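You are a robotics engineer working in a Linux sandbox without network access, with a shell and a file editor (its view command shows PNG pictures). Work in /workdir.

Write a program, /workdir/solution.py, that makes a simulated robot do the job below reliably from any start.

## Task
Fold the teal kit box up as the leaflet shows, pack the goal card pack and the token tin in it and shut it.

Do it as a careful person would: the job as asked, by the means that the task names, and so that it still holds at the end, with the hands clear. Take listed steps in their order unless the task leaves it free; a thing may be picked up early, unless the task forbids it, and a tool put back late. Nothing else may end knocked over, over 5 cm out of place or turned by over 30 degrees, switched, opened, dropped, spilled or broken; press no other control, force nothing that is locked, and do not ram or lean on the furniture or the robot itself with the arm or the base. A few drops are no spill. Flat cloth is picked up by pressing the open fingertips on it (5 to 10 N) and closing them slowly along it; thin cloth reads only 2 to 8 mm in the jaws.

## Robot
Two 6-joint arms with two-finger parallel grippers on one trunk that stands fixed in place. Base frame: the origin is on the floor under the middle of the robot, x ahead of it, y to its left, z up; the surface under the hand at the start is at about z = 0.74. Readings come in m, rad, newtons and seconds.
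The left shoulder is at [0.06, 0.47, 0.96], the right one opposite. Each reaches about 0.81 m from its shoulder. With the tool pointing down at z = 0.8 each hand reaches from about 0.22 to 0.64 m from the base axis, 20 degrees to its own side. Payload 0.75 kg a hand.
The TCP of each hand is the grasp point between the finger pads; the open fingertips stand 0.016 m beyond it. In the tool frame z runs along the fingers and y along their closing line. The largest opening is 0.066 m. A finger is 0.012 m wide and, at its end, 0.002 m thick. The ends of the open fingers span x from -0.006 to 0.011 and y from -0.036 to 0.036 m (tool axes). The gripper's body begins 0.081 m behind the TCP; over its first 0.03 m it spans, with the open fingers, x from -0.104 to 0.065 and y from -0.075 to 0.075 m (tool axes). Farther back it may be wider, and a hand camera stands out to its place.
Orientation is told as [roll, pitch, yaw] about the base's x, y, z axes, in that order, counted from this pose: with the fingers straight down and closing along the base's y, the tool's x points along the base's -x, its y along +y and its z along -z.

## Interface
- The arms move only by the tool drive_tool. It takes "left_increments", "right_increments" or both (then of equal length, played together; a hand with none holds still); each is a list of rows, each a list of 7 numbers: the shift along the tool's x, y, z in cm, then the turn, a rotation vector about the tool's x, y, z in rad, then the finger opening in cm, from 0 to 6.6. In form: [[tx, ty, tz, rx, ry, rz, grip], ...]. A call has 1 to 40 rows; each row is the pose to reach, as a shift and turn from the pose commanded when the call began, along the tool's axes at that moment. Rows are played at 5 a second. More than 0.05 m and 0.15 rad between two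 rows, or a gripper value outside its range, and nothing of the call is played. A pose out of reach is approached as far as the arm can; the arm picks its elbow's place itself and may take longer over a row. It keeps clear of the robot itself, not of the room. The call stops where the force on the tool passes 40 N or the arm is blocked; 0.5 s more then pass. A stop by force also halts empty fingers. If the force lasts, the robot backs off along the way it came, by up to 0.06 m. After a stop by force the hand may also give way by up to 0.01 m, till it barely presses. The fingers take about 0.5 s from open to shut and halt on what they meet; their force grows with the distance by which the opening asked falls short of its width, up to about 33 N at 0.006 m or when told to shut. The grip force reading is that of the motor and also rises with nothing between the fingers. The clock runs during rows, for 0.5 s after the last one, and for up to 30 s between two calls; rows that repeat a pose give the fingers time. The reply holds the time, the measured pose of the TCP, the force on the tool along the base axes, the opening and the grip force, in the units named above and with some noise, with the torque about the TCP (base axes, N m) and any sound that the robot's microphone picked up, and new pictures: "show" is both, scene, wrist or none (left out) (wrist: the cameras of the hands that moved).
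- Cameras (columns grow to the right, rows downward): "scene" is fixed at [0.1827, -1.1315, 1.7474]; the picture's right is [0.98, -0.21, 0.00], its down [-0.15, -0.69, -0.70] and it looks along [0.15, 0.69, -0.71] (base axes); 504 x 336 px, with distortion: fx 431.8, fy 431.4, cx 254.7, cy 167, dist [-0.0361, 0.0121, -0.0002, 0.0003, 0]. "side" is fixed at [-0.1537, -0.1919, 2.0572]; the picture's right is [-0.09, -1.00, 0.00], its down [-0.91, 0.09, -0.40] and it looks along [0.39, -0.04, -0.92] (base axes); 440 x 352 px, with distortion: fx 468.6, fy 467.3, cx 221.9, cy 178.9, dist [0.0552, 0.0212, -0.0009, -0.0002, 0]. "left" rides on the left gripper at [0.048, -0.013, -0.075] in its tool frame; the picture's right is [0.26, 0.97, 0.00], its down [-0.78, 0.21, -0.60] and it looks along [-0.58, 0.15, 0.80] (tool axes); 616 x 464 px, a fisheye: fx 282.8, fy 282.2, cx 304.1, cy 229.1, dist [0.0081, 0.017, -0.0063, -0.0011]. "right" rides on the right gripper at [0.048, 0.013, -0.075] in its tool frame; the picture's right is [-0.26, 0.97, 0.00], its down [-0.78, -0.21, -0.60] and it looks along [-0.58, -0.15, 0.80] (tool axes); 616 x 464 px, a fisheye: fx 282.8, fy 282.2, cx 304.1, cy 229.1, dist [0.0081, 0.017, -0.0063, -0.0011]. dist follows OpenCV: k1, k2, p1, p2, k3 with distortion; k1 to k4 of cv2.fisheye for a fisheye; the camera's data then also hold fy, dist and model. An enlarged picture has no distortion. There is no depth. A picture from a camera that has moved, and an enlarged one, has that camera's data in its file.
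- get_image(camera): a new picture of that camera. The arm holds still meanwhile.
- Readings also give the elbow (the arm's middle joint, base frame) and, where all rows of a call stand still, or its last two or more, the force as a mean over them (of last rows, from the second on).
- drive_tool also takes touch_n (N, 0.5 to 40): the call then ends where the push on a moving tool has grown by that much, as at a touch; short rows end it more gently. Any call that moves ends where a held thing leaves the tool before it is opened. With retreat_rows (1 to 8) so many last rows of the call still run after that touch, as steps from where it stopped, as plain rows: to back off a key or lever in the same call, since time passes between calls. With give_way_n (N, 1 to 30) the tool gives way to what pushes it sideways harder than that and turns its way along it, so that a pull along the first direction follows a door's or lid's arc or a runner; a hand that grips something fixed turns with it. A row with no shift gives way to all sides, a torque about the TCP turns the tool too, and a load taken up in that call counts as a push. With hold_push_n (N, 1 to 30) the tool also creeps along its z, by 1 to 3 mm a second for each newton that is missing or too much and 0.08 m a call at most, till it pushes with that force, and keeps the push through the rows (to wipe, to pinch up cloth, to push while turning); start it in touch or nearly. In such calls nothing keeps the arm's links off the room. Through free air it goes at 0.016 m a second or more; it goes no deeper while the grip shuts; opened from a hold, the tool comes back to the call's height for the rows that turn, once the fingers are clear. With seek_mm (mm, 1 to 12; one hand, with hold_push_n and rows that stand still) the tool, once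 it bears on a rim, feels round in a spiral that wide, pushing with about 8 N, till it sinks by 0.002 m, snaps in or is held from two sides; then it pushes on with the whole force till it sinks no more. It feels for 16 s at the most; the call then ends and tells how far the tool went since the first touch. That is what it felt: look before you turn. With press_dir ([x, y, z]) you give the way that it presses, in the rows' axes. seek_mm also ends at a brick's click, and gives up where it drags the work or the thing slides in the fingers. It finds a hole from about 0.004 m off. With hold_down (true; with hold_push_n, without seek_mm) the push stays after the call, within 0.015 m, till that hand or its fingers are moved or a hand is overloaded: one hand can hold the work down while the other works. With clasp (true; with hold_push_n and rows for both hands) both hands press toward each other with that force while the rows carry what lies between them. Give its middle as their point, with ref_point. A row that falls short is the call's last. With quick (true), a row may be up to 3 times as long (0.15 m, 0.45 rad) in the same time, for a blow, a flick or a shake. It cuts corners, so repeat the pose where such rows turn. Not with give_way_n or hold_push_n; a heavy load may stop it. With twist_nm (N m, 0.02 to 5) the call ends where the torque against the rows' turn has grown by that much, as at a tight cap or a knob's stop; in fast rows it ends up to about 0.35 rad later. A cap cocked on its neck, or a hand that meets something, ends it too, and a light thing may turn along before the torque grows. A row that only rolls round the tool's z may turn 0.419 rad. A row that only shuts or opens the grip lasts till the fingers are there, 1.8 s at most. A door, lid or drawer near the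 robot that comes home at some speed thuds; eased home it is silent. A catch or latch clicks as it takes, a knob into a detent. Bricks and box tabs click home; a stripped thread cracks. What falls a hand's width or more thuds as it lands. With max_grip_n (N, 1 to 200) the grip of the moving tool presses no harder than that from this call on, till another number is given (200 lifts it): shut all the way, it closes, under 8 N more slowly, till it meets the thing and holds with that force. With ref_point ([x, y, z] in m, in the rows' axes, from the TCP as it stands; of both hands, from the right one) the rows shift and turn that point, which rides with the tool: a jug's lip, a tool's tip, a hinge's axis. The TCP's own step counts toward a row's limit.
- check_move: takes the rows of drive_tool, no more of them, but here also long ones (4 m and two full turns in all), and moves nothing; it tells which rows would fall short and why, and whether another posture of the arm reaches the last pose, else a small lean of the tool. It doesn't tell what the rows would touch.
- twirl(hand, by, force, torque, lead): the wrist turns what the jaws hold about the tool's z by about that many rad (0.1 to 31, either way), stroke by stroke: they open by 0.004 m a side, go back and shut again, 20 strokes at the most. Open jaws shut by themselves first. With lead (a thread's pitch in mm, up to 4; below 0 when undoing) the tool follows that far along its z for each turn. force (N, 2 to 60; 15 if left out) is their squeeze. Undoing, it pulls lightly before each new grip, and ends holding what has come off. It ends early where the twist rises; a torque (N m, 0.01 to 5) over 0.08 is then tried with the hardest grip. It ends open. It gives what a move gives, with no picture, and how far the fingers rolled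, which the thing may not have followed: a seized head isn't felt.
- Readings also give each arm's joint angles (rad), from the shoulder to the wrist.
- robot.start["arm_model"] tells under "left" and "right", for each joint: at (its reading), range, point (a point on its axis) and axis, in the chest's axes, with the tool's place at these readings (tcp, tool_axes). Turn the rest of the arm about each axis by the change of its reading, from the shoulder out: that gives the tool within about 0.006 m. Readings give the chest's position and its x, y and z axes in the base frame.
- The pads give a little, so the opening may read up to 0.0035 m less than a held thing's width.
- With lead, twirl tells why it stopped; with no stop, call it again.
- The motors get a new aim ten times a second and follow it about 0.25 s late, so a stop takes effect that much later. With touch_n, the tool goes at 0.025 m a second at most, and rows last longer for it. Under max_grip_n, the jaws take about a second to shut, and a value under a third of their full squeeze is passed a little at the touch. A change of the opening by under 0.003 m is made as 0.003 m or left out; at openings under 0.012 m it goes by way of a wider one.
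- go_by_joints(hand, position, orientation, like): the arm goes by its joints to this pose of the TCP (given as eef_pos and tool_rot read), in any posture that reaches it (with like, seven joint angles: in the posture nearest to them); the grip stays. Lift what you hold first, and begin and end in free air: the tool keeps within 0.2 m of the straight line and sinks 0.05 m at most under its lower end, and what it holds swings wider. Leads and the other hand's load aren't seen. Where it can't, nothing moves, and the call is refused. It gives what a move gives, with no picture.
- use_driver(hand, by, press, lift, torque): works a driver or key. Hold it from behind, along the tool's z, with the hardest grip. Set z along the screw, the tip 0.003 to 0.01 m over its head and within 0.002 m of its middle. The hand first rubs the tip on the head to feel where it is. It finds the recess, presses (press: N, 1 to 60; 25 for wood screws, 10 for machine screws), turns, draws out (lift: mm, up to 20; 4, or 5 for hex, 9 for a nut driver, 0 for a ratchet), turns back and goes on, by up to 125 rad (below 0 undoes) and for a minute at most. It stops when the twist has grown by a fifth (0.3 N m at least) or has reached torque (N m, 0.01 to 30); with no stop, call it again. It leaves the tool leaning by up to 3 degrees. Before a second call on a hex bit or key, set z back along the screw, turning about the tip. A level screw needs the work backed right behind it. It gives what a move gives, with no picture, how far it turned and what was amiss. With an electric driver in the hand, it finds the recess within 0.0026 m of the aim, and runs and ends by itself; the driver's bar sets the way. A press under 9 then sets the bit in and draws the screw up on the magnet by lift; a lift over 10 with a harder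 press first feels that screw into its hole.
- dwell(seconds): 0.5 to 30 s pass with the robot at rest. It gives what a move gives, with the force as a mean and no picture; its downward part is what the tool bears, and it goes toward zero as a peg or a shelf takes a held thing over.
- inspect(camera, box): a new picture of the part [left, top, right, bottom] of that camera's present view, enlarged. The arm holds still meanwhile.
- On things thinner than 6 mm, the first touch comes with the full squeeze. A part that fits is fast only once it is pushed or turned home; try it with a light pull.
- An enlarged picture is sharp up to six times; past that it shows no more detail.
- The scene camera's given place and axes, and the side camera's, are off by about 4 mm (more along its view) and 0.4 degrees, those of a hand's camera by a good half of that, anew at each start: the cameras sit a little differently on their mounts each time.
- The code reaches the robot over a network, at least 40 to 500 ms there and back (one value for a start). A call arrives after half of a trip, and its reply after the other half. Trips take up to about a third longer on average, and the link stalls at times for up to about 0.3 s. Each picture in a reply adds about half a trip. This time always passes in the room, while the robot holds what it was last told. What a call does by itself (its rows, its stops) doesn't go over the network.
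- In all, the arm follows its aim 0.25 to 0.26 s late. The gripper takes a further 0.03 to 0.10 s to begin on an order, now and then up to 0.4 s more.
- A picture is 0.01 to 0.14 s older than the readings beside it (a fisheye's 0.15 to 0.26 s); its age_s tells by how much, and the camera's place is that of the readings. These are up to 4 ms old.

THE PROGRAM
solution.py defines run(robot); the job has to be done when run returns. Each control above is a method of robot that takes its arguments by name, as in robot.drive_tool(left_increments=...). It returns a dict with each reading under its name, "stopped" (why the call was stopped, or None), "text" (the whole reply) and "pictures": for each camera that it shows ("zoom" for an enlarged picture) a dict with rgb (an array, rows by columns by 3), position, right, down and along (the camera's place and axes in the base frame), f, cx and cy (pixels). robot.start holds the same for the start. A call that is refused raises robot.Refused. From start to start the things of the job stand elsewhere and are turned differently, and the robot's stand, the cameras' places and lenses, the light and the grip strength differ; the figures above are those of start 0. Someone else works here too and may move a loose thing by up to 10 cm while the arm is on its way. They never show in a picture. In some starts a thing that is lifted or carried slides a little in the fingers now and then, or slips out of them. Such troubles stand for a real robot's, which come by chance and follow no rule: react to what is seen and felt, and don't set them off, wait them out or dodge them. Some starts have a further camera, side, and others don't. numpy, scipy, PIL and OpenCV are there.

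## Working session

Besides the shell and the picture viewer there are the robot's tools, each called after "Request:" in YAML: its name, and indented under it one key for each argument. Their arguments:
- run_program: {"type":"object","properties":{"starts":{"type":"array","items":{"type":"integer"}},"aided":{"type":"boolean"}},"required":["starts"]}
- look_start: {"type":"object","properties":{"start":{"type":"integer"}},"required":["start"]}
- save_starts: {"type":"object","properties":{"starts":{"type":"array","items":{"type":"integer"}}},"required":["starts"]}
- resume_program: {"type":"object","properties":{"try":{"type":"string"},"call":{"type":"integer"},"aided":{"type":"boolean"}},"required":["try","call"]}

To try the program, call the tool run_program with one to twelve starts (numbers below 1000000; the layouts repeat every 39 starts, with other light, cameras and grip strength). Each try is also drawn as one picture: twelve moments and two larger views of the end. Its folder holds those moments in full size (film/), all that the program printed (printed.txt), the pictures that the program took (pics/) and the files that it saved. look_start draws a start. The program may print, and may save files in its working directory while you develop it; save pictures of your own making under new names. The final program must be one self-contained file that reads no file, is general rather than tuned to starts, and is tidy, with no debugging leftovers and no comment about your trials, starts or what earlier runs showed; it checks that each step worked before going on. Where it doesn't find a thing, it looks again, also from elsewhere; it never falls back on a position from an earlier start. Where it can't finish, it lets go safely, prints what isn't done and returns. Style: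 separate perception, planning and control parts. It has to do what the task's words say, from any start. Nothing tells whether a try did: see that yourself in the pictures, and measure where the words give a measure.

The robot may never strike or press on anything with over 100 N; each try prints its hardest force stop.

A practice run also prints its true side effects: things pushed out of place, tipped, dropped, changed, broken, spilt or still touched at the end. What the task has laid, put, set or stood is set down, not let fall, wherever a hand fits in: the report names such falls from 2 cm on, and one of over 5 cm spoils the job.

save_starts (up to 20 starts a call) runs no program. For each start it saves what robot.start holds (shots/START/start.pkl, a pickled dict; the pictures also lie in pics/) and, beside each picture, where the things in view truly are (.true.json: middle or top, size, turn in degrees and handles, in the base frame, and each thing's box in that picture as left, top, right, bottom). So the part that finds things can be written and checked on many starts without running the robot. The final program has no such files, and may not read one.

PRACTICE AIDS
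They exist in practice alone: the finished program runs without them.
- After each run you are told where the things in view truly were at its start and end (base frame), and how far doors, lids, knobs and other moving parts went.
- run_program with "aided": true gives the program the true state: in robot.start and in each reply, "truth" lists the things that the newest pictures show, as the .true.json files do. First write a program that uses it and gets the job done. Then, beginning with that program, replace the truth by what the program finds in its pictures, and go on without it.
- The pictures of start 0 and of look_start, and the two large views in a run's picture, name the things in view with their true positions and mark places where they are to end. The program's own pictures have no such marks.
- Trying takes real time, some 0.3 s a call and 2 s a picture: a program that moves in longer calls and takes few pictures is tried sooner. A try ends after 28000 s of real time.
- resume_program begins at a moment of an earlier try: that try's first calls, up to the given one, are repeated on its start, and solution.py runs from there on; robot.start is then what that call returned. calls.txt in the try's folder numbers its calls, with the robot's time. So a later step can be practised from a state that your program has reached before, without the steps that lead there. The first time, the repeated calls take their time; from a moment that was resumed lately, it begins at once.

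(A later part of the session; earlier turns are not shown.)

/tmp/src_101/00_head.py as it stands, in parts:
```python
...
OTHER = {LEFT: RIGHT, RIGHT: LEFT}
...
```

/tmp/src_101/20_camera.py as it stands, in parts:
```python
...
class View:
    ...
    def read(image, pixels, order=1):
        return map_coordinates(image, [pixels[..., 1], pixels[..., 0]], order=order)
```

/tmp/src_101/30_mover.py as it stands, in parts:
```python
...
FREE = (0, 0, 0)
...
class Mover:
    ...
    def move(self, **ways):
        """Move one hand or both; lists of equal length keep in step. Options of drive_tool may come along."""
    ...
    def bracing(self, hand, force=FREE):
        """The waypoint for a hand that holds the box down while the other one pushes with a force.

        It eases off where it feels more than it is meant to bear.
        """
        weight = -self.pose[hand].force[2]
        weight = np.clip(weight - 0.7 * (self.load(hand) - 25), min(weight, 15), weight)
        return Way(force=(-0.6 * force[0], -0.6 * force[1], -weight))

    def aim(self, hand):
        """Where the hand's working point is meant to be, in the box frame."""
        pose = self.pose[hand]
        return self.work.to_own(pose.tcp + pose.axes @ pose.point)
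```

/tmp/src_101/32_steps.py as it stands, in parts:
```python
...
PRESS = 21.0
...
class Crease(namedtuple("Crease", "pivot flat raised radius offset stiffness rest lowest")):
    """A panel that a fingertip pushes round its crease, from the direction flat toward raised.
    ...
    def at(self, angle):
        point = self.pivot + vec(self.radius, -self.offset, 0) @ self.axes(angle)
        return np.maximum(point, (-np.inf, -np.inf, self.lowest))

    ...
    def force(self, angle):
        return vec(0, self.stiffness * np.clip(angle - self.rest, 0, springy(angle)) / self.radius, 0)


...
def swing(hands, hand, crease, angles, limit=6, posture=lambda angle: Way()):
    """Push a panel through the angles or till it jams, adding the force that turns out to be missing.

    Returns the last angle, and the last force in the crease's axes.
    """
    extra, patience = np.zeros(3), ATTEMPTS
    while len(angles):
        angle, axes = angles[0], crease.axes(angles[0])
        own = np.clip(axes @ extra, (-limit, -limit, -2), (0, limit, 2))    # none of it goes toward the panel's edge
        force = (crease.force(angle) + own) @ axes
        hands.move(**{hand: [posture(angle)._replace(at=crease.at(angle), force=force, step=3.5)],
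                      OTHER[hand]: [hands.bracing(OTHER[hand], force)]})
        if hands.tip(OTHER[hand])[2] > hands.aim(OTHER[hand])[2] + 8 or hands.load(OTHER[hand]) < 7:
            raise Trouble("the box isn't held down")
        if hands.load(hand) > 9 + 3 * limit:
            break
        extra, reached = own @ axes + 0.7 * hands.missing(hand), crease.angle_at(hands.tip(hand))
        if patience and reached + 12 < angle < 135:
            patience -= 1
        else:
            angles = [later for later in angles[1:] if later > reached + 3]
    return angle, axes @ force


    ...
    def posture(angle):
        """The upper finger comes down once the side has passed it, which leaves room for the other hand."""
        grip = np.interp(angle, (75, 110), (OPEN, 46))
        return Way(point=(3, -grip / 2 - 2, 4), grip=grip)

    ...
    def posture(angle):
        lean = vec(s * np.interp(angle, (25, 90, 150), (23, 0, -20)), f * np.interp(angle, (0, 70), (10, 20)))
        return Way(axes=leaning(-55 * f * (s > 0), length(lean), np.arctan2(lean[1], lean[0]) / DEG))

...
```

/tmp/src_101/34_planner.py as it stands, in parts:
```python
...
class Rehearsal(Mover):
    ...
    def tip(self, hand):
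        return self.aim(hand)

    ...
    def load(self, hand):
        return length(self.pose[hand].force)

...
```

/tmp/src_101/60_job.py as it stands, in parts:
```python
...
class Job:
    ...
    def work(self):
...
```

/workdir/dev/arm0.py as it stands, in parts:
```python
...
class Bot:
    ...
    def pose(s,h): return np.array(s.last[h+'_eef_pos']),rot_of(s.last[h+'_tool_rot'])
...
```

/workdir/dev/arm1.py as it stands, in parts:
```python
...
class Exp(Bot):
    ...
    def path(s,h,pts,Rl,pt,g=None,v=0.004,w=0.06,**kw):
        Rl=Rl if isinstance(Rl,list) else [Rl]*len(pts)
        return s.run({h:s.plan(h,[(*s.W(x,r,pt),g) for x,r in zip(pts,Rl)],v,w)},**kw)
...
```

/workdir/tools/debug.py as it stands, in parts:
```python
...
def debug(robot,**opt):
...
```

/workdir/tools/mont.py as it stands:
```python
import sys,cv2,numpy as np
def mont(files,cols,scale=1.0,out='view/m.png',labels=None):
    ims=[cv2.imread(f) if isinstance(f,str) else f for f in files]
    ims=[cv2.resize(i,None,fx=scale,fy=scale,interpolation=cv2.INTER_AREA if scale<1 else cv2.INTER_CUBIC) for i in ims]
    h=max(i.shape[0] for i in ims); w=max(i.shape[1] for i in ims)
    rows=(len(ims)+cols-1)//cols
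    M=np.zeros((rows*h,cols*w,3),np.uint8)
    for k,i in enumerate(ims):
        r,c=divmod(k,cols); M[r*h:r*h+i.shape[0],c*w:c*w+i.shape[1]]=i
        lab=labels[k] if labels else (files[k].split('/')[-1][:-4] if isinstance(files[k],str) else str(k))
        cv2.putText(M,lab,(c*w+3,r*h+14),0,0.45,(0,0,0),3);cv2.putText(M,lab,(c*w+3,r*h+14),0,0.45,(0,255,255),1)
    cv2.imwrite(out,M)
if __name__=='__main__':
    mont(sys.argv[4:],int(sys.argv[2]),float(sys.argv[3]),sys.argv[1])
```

```bash
cd /workdir && for s in 41 43 52 81; do echo == $s; grep -n -B5 "STOP" runs/099_start$s/trace.txt | cut -c1-200 | head -20; done
```

```text
== 41
51-54 170.8 swing r(109 -58 19)e(0 0 -1)f(0 0 0)w66 F(4 7 -6)g0 l(-29 24 2)e(-3 0 -1)f(0 0 -21)w51 F(1 -5 23)g0
52-55 172.0 swing r(103 -58 25)e(-1 -1 -2)f(-2 0 1)w66 F(8 8 -8)g0 l(-29 24 2)e(-2 0 -1)f(1 0 -21)w51 F(-4 -3 24)g1
53-56 173.3 swing r(95 -58 30)e(-2 0 0)f(-4 0 0)w59 F(8 7 -6)g1 l(-29 24 2)e(-2 0 -1)f(3 0 -21)w52 F(-4 -4 26)g1
54-57 174.5 swing r(86 -58 32)e(1 -1 4)f(-5 0 -2)w49 F(9 4 -5)g0 l(-29 24 2)e(-2 0 -1)f(3 0 -20)w52 F(-6 -2 26)g2
55-58 175.7 swing r(77 -58 31)e(6 -2 2)f(-5 2 -6)w46 F(11 5 -1)g0 l(-29 24 2)e(-2 0 -1)f(3 -1 -19)w52 F(-2 -1 27)g2
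56:59 176.9 swing r(69 -58 28)e(16 -5 3)f(-5 2 -9)w46 F(0 -2 0)g0 l(-29 24 2)e(-3 0 -1)f(3 -1 -17)w52 F(2 -1 3)g0 STOP stopped in row 3 (left hand): th
--
109-118 332.8 swing r(-103 -58 25)e(0 0 -1)f(2 -1 1)w66 F(-3 0 -8)g0 l(29 24 2)e(0 2 -1)f(-1 1 -21)w51 F(2 -2 21)g0
110-119 334.1 swing r(-95 -58 30)e(-1 0 -1)f(4 -2 0)w59 F(-8 -1 3)g0 l(29 24 2)e(0 3 -2)f(-2 1 -21)w51 F(2 -2 19)g0
111-120 335.4 swing r(-86 -58 32)e(0 -1 -1)f(5 -1 -1)w50 F(-13 -4 6)g0 l(29 24 2)e(0 3 -1)f(-3 1 -21)w51 F(5 -4 23)g0
112-121 336.6 swing r(-78 -58 31)e(8 -8 0)f(5 -1 -3)w45 F(-9 -3 6)g0 l(29 24 2)e(0 4 -2)f(-3 1 -21)w51 F(7 -6 20)g0
113-122 337.8 swing r(-69 -58 28)e(3 -7 -1)f(3 0 -5)w45 F(-16 -10 14)g0 l(29 24 2)e(0 4 -2)f(-2 0 -21)w51 F(5 -3 21)g0
114:123 339.3 swing r(-63 -58 24)e(1 -5 4)f(3 2 -7)w45 F(-3 -2 5)g0 l(29 24 2)e(3 6 -2)f(-2 -1 -21)w51 F(-1 4 4)g0 STOP stopped in row 3 (right hand): t
== 43
20-22 78.0 transfer r(0 0 32)e(0 -1 -3)f(0 0 0)w66 F(2 1 3)g0
21-23 79.8 transfer r(0 0 10)e(-2 -1 -3)f(0 0 0)w66 F(-1 0 2)g0
22-24 82.5 transfer r(0 0 10)e(-2 -2 -5)f(0 0 0)w55 F(-4 -3 3)g10
23-25 90.7 transfer r(-169 -262 13)e(-2 1 -1)f(0 0 0)w55 F(1 0 2)g9
24-26 92.9 transfer r(-169 -264 4)e(-2 0 2)f(0 0 0)w55 F(-6 -2 18)g9
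25:27 93.7 transfer r(-169 -262 83)e(-6 -2 -77)f(0 0 0)w63 F(-4 -2 8)g0 STOP stopped in row 1 (right hand): t
--
66-75 231.6 swing r(112 -58 13)e(0 0 -1)f(0 0 0)w65 F(4 8 -6)g0 l(-29 24 2)e(-2 1 -1)f(0 0 -20)w51 F(5 -2 26)g0
67-76 232.8 swing r(108 -58 20)e(0 0 -2)f(0 0 0)w66 F(4 8 -8)g0 l(-29 24 2)e(-2 1 -1)f(0 0 -19)w51 F(3 -4 22)g0
68-77 234.0 swing r(102 -58 26)e(-1 -2 -3)f(-2 -1 1)w66 F(5 10 -9)g0 l(-29 24 2)e(-2 1 -1)f(1 1 -19)w52 F(1 -2 28)g1
69-78 235.0 swing r(94 -58 30)e(-2 1 2)f(-4 0 0)w58 F(8 7 -4)g0 l(-29 24 2)e(-2 1 -1)f(3 0 -17)w52 F(-2 -1 22)g1
70-79 236.3 swing r(86 -58 32)e(1 0 3)f(-6 0 -2)w49 F(10 5 -2)g0 l(-29 24 2)e(-2 1 -1)f(3 0 -17)w52 F(-9 1 28)g2
71:80 237.5 swing r(77 -58 31)e(11 -1 4)f(-6 1 -6)w46 F(1 -4 1)g0 l(-29 24 2)e(-2 1 -1)f(3 -1 -15)w52 F(-1 0 5)g1 STOP stopped in row 3 (left hand): th
== 52
53-56 174.7 swing r(102 -58 26)e(-1 0 -2)f(-2 0 1)w65 F(8 6 -10)g0 l(-29 24 2)e(-1 1 -1)f(1 0 -21)w51 F(-1 -2 22)g0
54-57 176.0 swing r(94 -58 30)e(-2 0 1)f(-4 0 0)w59 F(9 5 -6)g0 l(-29 24 2)e(-1 1 -1)f(2 0 -21)w52 F(-2 -2 25)g0
55-58 177.3 swing r(86 -58 32)e(1 -1 2)f(-5 0 -2)w49 F(11 5 -3)g0 l(-29 24 2)e(-1 1 0)f(3 0 -21)w52 F(-6 0 25)g0
56-59 178.8 swing r(77 -58 31)e(9 -4 -1)f(-5 2 -5)w46 F(11 3 -2)g0 l(-29 24 2)e(-1 1 0)f(3 -1 -20)w53 F(-3 0 28)g2
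57-60 179.7 swing r(77 -58 31)e(5 -2 1)f(-6 2 -6)w46 F(14 6 -2)g0 l(-29 24 2)e(-1 1 0)f(3 -1 -18)w53 F(-5 2 27)g2
58:61 180.7 swing r(69 -58 28)e(16 -4 6)f(-5 2 -9)w46 F(-1 -4 2)g0 l(-29 24 2)e(-1 1 0)f(3 -1 -16)w52 F(-2 2 4)g1 STOP stopped in row 2 (left hand): th
== 81
110-123 379.1 swing r(-106 -58 22)e(1 0 -1)f(2 0 1)w66 F(-2 1 -8)g0 l(29 24 2)e(1 2 -1)f(-1 0 -21)w51 F(1 1 19)g0
111-124 380.6 swing r(-100 -58 27)e(0 0 -3)f(4 -1 1)w66 F(-5 1 -11)g0 l(29 24 2)e(1 2 -1)f(-2 0 -21)w51 F(5 -6 20)g0
112-125 381.9 swing r(-93 -58 31)e(-1 1 -2)f(4 -2 0)w57 F(-11 0 4)g0 l(29 24 2)e(1 2 -1)f(-2 1 -21)w51 F(4 -7 21)g0
113-126 383.3 swing r(-85 -58 32)e(-3 0 -2)f(3 -2 -1)w48 F(-13 -2 8)g0 l(29 24 2)e(1 2 -1)f(-2 1 -21)w51 F(2 -2 22)g0
114-127 384.8 swing r(-77 -58 31)e(-6 4 -4)f(4 -2 -2)w45 F(-15 -1 8)g0 l(29 24 2)e(1 2 0)f(-2 1 -21)w51 F(4 -5 24)g0
115:128 386.2 swing r(-69 -58 28)e(-12 7 -1)f(3 -2 -3)w45 F(2 1 -1)g0 l(29 24 2)e(2 3 0)f(-2 1 -21)w51 F(2 -1 0)g0 STOP stopped in row 3 (left hand): th
```

```bash
cd /workdir && P=runs/100_start41/pics; python3 tools/mont.py view/m.png 3 0.75 $P/099_right.png $P/103_right.png $P/107_right.png $P/100_left.png $P/104_left.png $P/108_left.png; python3 - <<'E'
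import cv2,numpy as np
P='/workdir/runs/100_start41/pics/'
ims=[cv2.resize(cv2.imread(P+f'{k}_scene.png')[40:200,200:400],None,fx=2.3,fy=2.3,interpolation=cv2.INTER_CUBIC) for k in (101,105,109)]
cv2.imwrite('/workdir/view/m2.png',np.hstack(ims))
E
```

```text
(no output)
```

View /workdir/view/m.png

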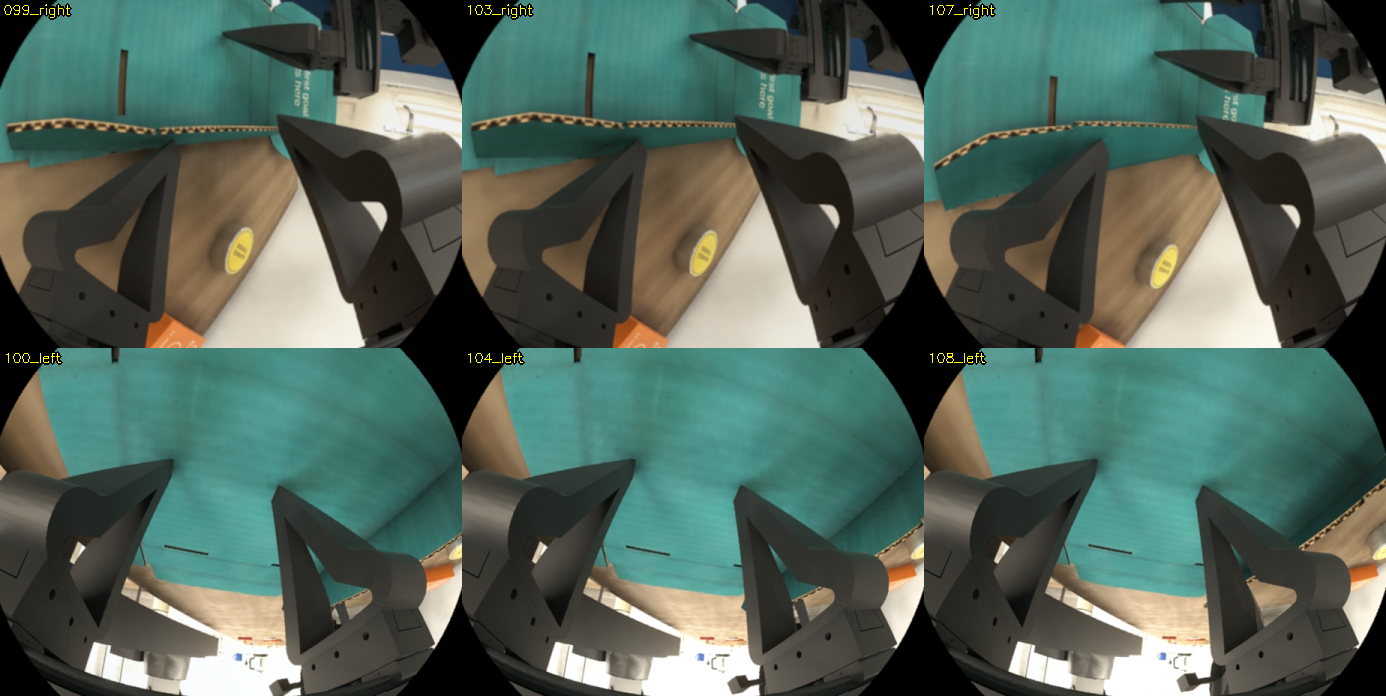

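```bash
cd /workdir && grep -n "Crease(\|bracing(" src/*.py | cut -c1-170; cat tools/brief.py; cat tools/stub.py; cat src/33_stages.py
```

```text
src/30_mover.py:63:    def bracing(self, hand, force=FREE):
src/32_steps.py:21:class Crease(namedtuple("Crease", "pivot flat raised radius offset stiffness rest lowest")):
src/32_steps.py:67:                      OTHER[hand]: [hands.bracing(OTHER[hand], force)]})
src/32_steps.py:90:    hands.move(**{hand: ways, OTHER[hand]: [hands.bracing(OTHER[hand], way.force) for way in ways]})
src/32_steps.py:151:    crease = Crease((FLOOR_U * s, v, MID), (s, 0, 0), UP, 29, 9.35, 3.4, hands.work[name], 8)
src/32_steps.py:166:    crease = Crease(pivot, (0, f, 0), inward, 35, 8, 1.1, hands.work[name], 10)
src/32_steps.py:234:    crease = Crease((u, -FLOOR_V, MID), (0, -1, 0), UP, 28, 2, 3.4, hands.work["front wall"], 5)
src/32_steps.py:237:    hands.move(left=[hands.bracing(LEFT, push)], right=[Way((u, -69, 35), force=push, step=3), Way(rows=2)])
src/32_steps.py:242:    strain(hands, ({RIGHT: way, LEFT: hands.bracing(LEFT, way.force)} for way in ways), 2)
src/32_steps.py:247:        hands.move(left=[hands.bracing(LEFT, force)],
src/32_steps.py:320:    crease = Crease((WING_U * s, v, MID), (s, 0, 0), UP, 26, 9.35, 3.2, hands.work[name], 11)
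src/32_steps.py:322:    hands.move(left=[Way((100 * s, v, 60), step=6), Way((100 * s, v + 30, 130))], right=[hands.bracing(RIGHT)])
src/32_steps.py:331:    overfold(hands, LEFT, Crease((u, FLAP_V, MID), (0, 1, 0), UP, 26, 2.35, 3.2, hands.work["flap"], 2), 35, peak, 60)
src/32_steps.py:332:    hands.move(left=[Way((u, 285, 45), step=6), Way((u, 300, 130))], right=[hands.bracing(RIGHT)])
src/32_steps.py:358:    strain(hands, ({LEFT: way, RIGHT: hands.bracing(RIGHT, way.force)} for way in ways), 5)
src/32_steps.py:360:               right=[hands.bracing(RIGHT)])
"""compact logs: brief.py RUN [width]"""
import sys,glob,re
for d in sorted(glob.glob('/workdir/runs/%s_*'%sys.argv[1]) or glob.glob('/workdir/runs/%s'%sys.argv[1]),key=lambda d:int(d.split('start')[1])):
    o=[]
    for l in open(d+'/out.txt'):
        l=l.rstrip()
        if re.match(r'    \d',l) or 'keys' in l: continue
        if m:=re.match(r'(\d+) room (.*) box',l): o.append('room '+m[2])
        elif m:=re.match(r'(\d+) [a-z]',l): o.append('#'+m[1])
        elif m:=re.match(r'\s+\d+ see \((.*)\) moved \((.*)\) true(?:\((.*) z(-?\d+) t(\d+)\))?(.*) s(\d+)',l):
            mv=list(map(int,m[2].split())); e=[int(a)-int(b) for a,b in zip(m[1].split(),(m[3] or m[1]).split())]
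            s=('d(%s)'%m[2] if max(map(abs,mv))>9 else '')+('E%s'%e if max(map(abs,e))>8 else '')+('z%st%s'%(m[4],m[5]) if m[4] and(int(m[4])>3 or int(m[5])>1) else '')
            a=[re.sub(r'=(\d+)/(\d+)',lambda k:k[2] if abs(int(k[1])-int(k[2]))<4 else '%s/%s'%k.groups(),x) for x in m[6].split()]
            o.append(' '.join([s]*bool(s)+a+['s'+m[7]]*(int(m[7])<80)))
        elif 'slide to' in l: o.append('>')
        elif m:=re.match(r'  act m(-?\d+) more (\d+)',l): o.append(('m'+m[1])*(int(m[1])<4)+('+'+m[2])*(m[2]!='0'))
        elif m:=re.match(r'\s+heard \S+ (.*)',l): o.append('~'+m[1].replace('click','c').replace(', ','')[:30])
        elif m:=re.match(r'  (g|t)\w+ .*(left|right) (grip|press) p\d+ .* m(-?\d+)',l): o.append('[%s%s%s%s'%(m[1],m[2][0],m[3][0],m[4]))
        elif m:=re.match(r'   now \((.*)\) own \((\S+ \S+).*?\)(?: true \((.*)\) z(-?\d+))?',l):
            e=max(abs(int(a)-int(b)) for a,b in zip(m[1].split()[:2],(m[3] or m[1]).split()[:2])); o.append(m[2]+(' E%d'%e)*(e>8)+(' z%s'%m[4])*(m[4] is not None and int(m[4])>4)+']')
        elif l.startswith('Trying'): o.append('!'+re.sub(r'stopped in row \d+ |the force on the tool passed its limit at | \(the readings.*|;.*','',l[14:])[:70]+'!')
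        elif m:=re.match(r't (\d+) wall (\d+)',l): o.append('t'+m[1])
        else: o.append(l.strip()[:200])
    print(d.split('/')[-1]+':',' '.join(x for x in o if x)[:int(sys.argv[2]) if sys.argv[2:] else 1500])
exec(open('/workdir/tools/debug.py').read())
def run(robot): debug(robot)
class Stage(namedtuple("Stage", "name step supports goals peak clicks needs", defaults=(None, 0, ()))):
    """A fold: its moves, the points of the box that need table under them, and (least, aim, most) for hinges.

    The first of the goals is the hinge that the step bends up to the peak angle, if it has one.
    Some folds are also heard to click home, and some need earlier folds to be still in place.
    """

    @property
    def hinge(self):
        return next(iter(self.goals), None)

    def act(self, hands, more=0):
        if self.peak is None:
            return self.step(hands)
        return self.step(hands, peak=min(self.peak + more, 22.5 + 1.5 * self.goals[self.hinge][2], 185))

    def expected(self, box):
        return box.folded({hinge: aim for hinge, (_, aim, _) in self.goals.items()}).settled()

    def done(self, box, slack=0):
        """Whether the goals are met; bending a crease again can't make up for too much."""
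        return all(least - slack <= box[hinge] and (self.peak or box[hinge] <= most + slack)
                   for hinge, (least, _, most) in self.goals.items())


PASSING = 172.0     # how far from the box's middle a hand passes the raised lid


def reach_in(hands):
    """Stands for packing when the box's place is chosen: both hands reach the floor, and one can pass the lid."""
    for u in (-38, 27):
        hands.approach(**{hand: Way((u, 0, 8), attitude(), TIP, OPEN) for hand in HANDS})
    for v in (20, 150):
        hands.approach(left=Way((PASSING, v, 60), attitude(-90), TIP, OPEN))


def make_stages():
    """The folds in the leaflet's order. Creases of the lid can only be bent while the back wall lies flat."""
    floor, tipped = [(84, 80), (-84, 80)], [(0, 165), (80, 120), (-80, 120)]
    stages = [Stage("crease the lid", crease_lid, [(-55, 115), (0, 150)], {"lid": (17, 24, 45)}, 72)]
    for s, least in ((1, 80), (-1, 74)):
        side, step = SIDE_NAME[s] + " side", partial(fold_side, s=s)
        stages += [Stage(f"crease the {side}", step, tipped, {side: (30, 48, 98)}, 100),
                   Stage(f"raise the {side}", step, tipped, {side: (least, 82, 98)}, 158)]
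    for f, goal, peak in ((1, (82, 88, 105), 165), (-1, (70, 81, 95), 155)):
        stages += [Stage(f"turn in the {name} {END_NAME[f]} ear", partial(fold_ear, s=s, f=f), [(40, 105), (-40, 105)],
                         {f"{name} {END_NAME[f]} ear": goal}, peak) for s, name in SIDE_NAME.items()]
    stages += [
        Stage("crease the inner wall", crease_inner_wall, tipped, {"inner wall": (35, 54, 130)}),
        Stage("lock the front wall", lock_front, tipped,
              {"front wall": (80, 89, 98), "inner wall": (70, 92, 125), "wall top": (55, 88, 110)},
              clicks=2, needs=FRONT_EARS)]
    stages += [Stage(f"turn in the {SIDE_NAME[s]} wing", partial(fold_wing, s=s), [(80, 235), (-80, 235)],
                     {SIDE_NAME[s] + " wing": (85, 91, 115)}, 172) for s in (-1, 1)]
    return stages + [
        Stage("turn in the flap", fold_flap, [(70, 250), (-70, 250)], {"flap": (48, 60, 80)}, 113, needs=WINGS),
        Stage("raise the back wall", raise_back_wall, floor, {"back wall": (28, 43, 95)},
              needs=(*BACK_EARS, *WINGS, "flap")),
        Stage("pack the box", reach_in, floor, {}),
        Stage("shut the lid", shut_lid, floor, {"back wall": (80, 87, 98), "lid": (89, 94, 105)})]


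STAGES = make_stages()


# ======================================================================================
# Planning: the hands' moves for shifting things
# ======================================================================================

GRIP_FORCE, DRAG_WEIGHT = 10.0, 17.0
HOVER = 75.0


class Hold(namedtuple("Hold", "hand way grips")):
    """How a hand takes something, in that thing's own frame: between the fingers, or pressing on it."""

    def kind(self, work):
        return work.name, self.hand, self.grips, *self.way.at[:2]


def fingertip(pitch):
    return TIP if pitch == 0 else HEEL if pitch > 0 else TOE


def pinches_on_side(s, offsets=(0,), leans=(0,)):
    """Ways to pinch a side, at offsets along it and with the wrist leant inward; that also sets it upright."""
    return [[Hold(hand, Way(vec(s * FLOOR_U, v, 18), attitude(90 * f, pitch, -s * f * lean), TIP, 56), True)]
            for hand, f, pitch, v, lean in product(HANDS, (-1, 1), (-20, 0, 20), offsets, leans)]


def holds_on_box(box):
    """Ways to take the box: one hand pinches a side that stands, or else both press on the ends of flat walls."""
    def pressing(hand, v, postures):
        return [Hold(hand, Way(vec(u, v, 2), attitude(*angles), fingertip(angles[1]), SHUT), False)
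                for u in (-72, 72) for angles in postures]

    holds = [hold for s, name in SIDE_NAME.items() if box[name + " side"] > 58 for hold in pinches_on_side(s)]
    back = pressing(LEFT, 93, [(-90, 22, 0), (-90, 35, 0), (0, 0, -15), (0, -15, -15), (0, 20, -15)])
    front = pressing(RIGHT, -93, [(90, 22, 0), (90, 35, 0), (0, 0, 20), (0, -15, 20), (0, 20, 20)])
    return holds or list(product(back, front))


def holds_on_top(thing):
    """Ways to press both fingertips on a thing's top, in its middle or short of that; leant farther, they slip."""
    def way(heading, pitch, short):
        at = -short * (thing.half - 15) * (cos(heading), sin(heading))
        return Way(vec(*at, thing.base + THING_HEIGHT - 1), attitude(heading, pitch), HEEL, 30)

    return [Hold(hand, way(heading, pitch, short), False) for hand in HANDS
            for heading in ([0] if thing.round else range(0, 180, 30)) for pitch, short in ((15, 0), (35, 0), (37, 1))]


def grips_on(thing):
    """Ways to take a thing between the fingers."""
    def way(pitch):
        return Way((thing.base + 3 + 6 * abs(sin(pitch)) + 5 * cos(pitch)) * UP, attitude(90, pitch), (3, 0, 11), OPEN)

    return [Hold(hand, way(pitch), True) for hand in HANDS for pitch in (-15, 0, 15, 28, 40, 50)]


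def hover(hold):
    return hold.way._replace(at=hold.way.at + HOVER * UP - (*(HOVER / 2 * hold.way.axes[:2, 2]), 0), grip=OPEN)


def between_places(first, last, step=10.0):
    count = int(max(length(last[:2] - first[:2]), 1.5 * abs(last[2] - first[2])) / step) + 2
    return np.linspace(first, last, count)


def ridden(work, hold, place, **changes):
    """The waypoint that takes the held work to a place."""
    moved = work.moved(place)
    return Way(work.to_own(moved.to_base(hold.way.at)), work.axes.T @ moved.axes @ hold.way.axes, **changes)


def dragging(work, hold, place):
    """The force with which a hand that presses on the work takes it toward a place."""
    friction = 0.33 if isinstance(work, Box) else 0.22
    heading = capped((ridden(work, hold, place).at - hold.way.at) / 10, 1)
    return (not hold.grips) * DRAG_WEIGHT * (friction * heading - UP)


def slide(hands, holds, place):
    """Press on the work, and slide it over the table to a place."""
    work = hands.work
    holds = {hold.hand: hold for hold in holds}
    pushes = {hand: dragging(work, hold, place) for hand, hold in holds.items()}
    ends = {hand: ridden(work, hold, place, force=pushes[hand]) for hand, hold in holds.items()}
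    hands.move(**{hand: [Way(grip=hold.way.grip), Way(hold.way.at + 50 * UP, hold.way.axes),
                         *press_on(hold.way.at, DRAG_WEIGHT)] for hand, hold in holds.items()})
    hands.move(**{hand: [ridden(work, hold, p, force=pushes[hand]) for p in between_places(work.place, place)] + [Way()]
                  for hand, hold in holds.items()})
    for _ in range(3):
        if max(length((ends[hand].at - hands.tip(hand))[:2]) for hand in holds) > 4:
            pushes = {hand: pushes[hand] + capped(hands.missing(hand) * (1, 1, 0), 1.5) for hand in holds}
            hands.move(**{hand: [Way(force=pushes[hand], rows=2)] for hand in holds})
    hands.move(**{hand: [Way(force=-DRAG_WEIGHT * UP), *lift_off(ends[hand].at, HOVER)] for hand in holds})


def tow(hands, hold, place):
    """Pinch a side of the box and draw the box to a place."""
    work, hand, at = hands.work, hold.hand, hold.way.at
    end, back = ridden(work, hold, place), -hold.way.axes[:, 2]
    hands.go(hand, Way(at + 50 * back, hold.way.axes, grip=hold.way.grip), Way(at + 30 * back, rows=2),
             Way(at, step=8), Way())
    if length(hands.tip(hand) - at) > 15:
        raise Trouble("the fingers don't get to the side of the box")
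    hands.go(hand, Way(grip=SHUT, rows=5), max_grip_n=2 * GRIP_FORCE)
    ways = [ridden(work, hold, p) for p in between_places(work.place, place)]
    hands.go(hand, *[way._replace(at=way.at + 3 * UP) for way in ways], Way(), end, Way(grip=hold.way.grip, rows=5),
             Way(end.at - 40 * end.axes[:, 2], step=10), Way(end.at + HOVER * UP), max_grip_n=200)


def transfer(hands, hold, route, base):
    """Grip the work, carry it along a route of (x, y, yaw, height) and set it down on a surface at height base."""
    work, hand, at = hands.work, hold.hand, hold.way.at

    def carried_to(place, height, step, slack=0):
        way = ridden(work, hold, place, step=step)
        return way._replace(at=way.at + (height - work.base) * UP + slack)

    hands.go(hand, Way(at + 50 * UP, hold.way.axes), Way(at + 24 * UP, step=12, rows=3), Way(rows=2))
    hands.go(hand, Way(at + 0.8 * (hands.aim(hand) - hands.tip(hand)), step=6), Way(rows=2))
    hands.go(hand, Way(grip=SHUT, rows=6), max_grip_n=GRIP_FORCE)
    if not -6 < hands.width(hand) - 2 * work.half[0] < 0.7:
        hands.go(hand, Way(grip=OPEN, rows=3), Way(at + HOVER * UP, step=12), max_grip_n=200)
        raise Trouble(f"the fingers haven't got the {work.name} alone")
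    hands.holding = hand
    place = route[-1, :3]
    slack = hands.tip(hand) - at
    hands.go(hand, *[carried_to(row[:3], row[3], 14) for row in route], carried_to(place, route[-1, 3] - 6, 2),
             Way(rows=2))
    slack = work.axes.T @ work.moved(place).axes @ slack + 0.8 * (hands.aim(hand) - hands.tip(hand))
    hands.go(hand, carried_to(place, base + 8, 8, slack), carried_to(place, base - 2, 2, slack), Way(rows=2))
    hands.holding = None
    hands.go(hand, carried_to(place, base, 2, slack), Way(grip=min(2 * work.half[0] + 9, OPEN), rows=4),
             carried_to(place, base + 25, 5, slack), carried_to(place, base + HOVER, 14), max_grip_n=200)
```

```bash
cd /workdir && python3 - <<'E'
import sys; sys.path.insert(0,'/workdir/tools'); from sub import sub
sub('src/32_steps.py','''class Crease(namedtuple("Crease", "pivot flat raised radius offset stiffness rest lowest")):
    """A panel that a fingertip pushes round its crease, from the direction flat toward raised.

    The fingertip stays at a radius from the crease and an offset behind the panel.
    """''','''class Crease(namedtuple("Crease", "pivot flat raised radius offset stiffness rest lowest firm", defaults=(np.inf,))):
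    """A panel that a fingertip pushes round its crease, from the direction flat toward raised.

    The fingertip stays at a radius from the crease and an offset behind the panel.
    Up to the angle firm the other hand holds the box down firmly; beyond it, it lets the floor rock a little.
    """''')
sub('src/32_steps.py','''        force = (crease.force(angle) + own) @ axes
        hands.move(**{hand: [posture(angle)._replace(at=crease.at(angle), force=force, step=3.5)],
                      OTHER[hand]: [hands.bracing(OTHER[hand], force)]})
        if hands.tip(OTHER[hand])[2] > hands.aim(OTHER[hand])[2] + 8 or hands.load(OTHER[hand]) < 7:''','''        force, firm = (crease.force(angle) + own) @ axes, angle <= crease.firm
        hands.move(**{hand: [posture(angle)._replace(at=crease.at(angle), force=force, step=3.5)],
                      OTHER[hand]: [hands.bracing(OTHER[hand], force, PRESS if firm else PRESS / 2)]})
        if hands.tip(OTHER[hand])[2] > hands.aim(OTHER[hand])[2] + 8 or firm and hands.load(OTHER[hand]) < 7:''')
sub('src/32_steps.py','''3.4, hands.work[name], 8)''','''3.4, hands.work[name], 8, 75)''')
sub('src/30_mover.py','''    def bracing(self, hand, force=FREE):''','''    def bracing(self, hand, force=FREE, most=np.inf):''')
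sub('src/30_mover.py','''        weight = -self.pose[hand].force[2]
''','''        weight = min(-self.pose[hand].force[2], most)
''')
E
cat > solution.py <<'E'
exec(open('/workdir/tools/debug.py').read())
def run(robot): debug(robot,stop=5)
E
python3 tools/flow.py 2 | cut -c1-200
```

```text
2 645 225 > 0> 1 2> 3 4> 5> 6> 7> 8> 9>>> 10> 11> 12 13 14 pack>[gr27][tl40] 16 8s
```

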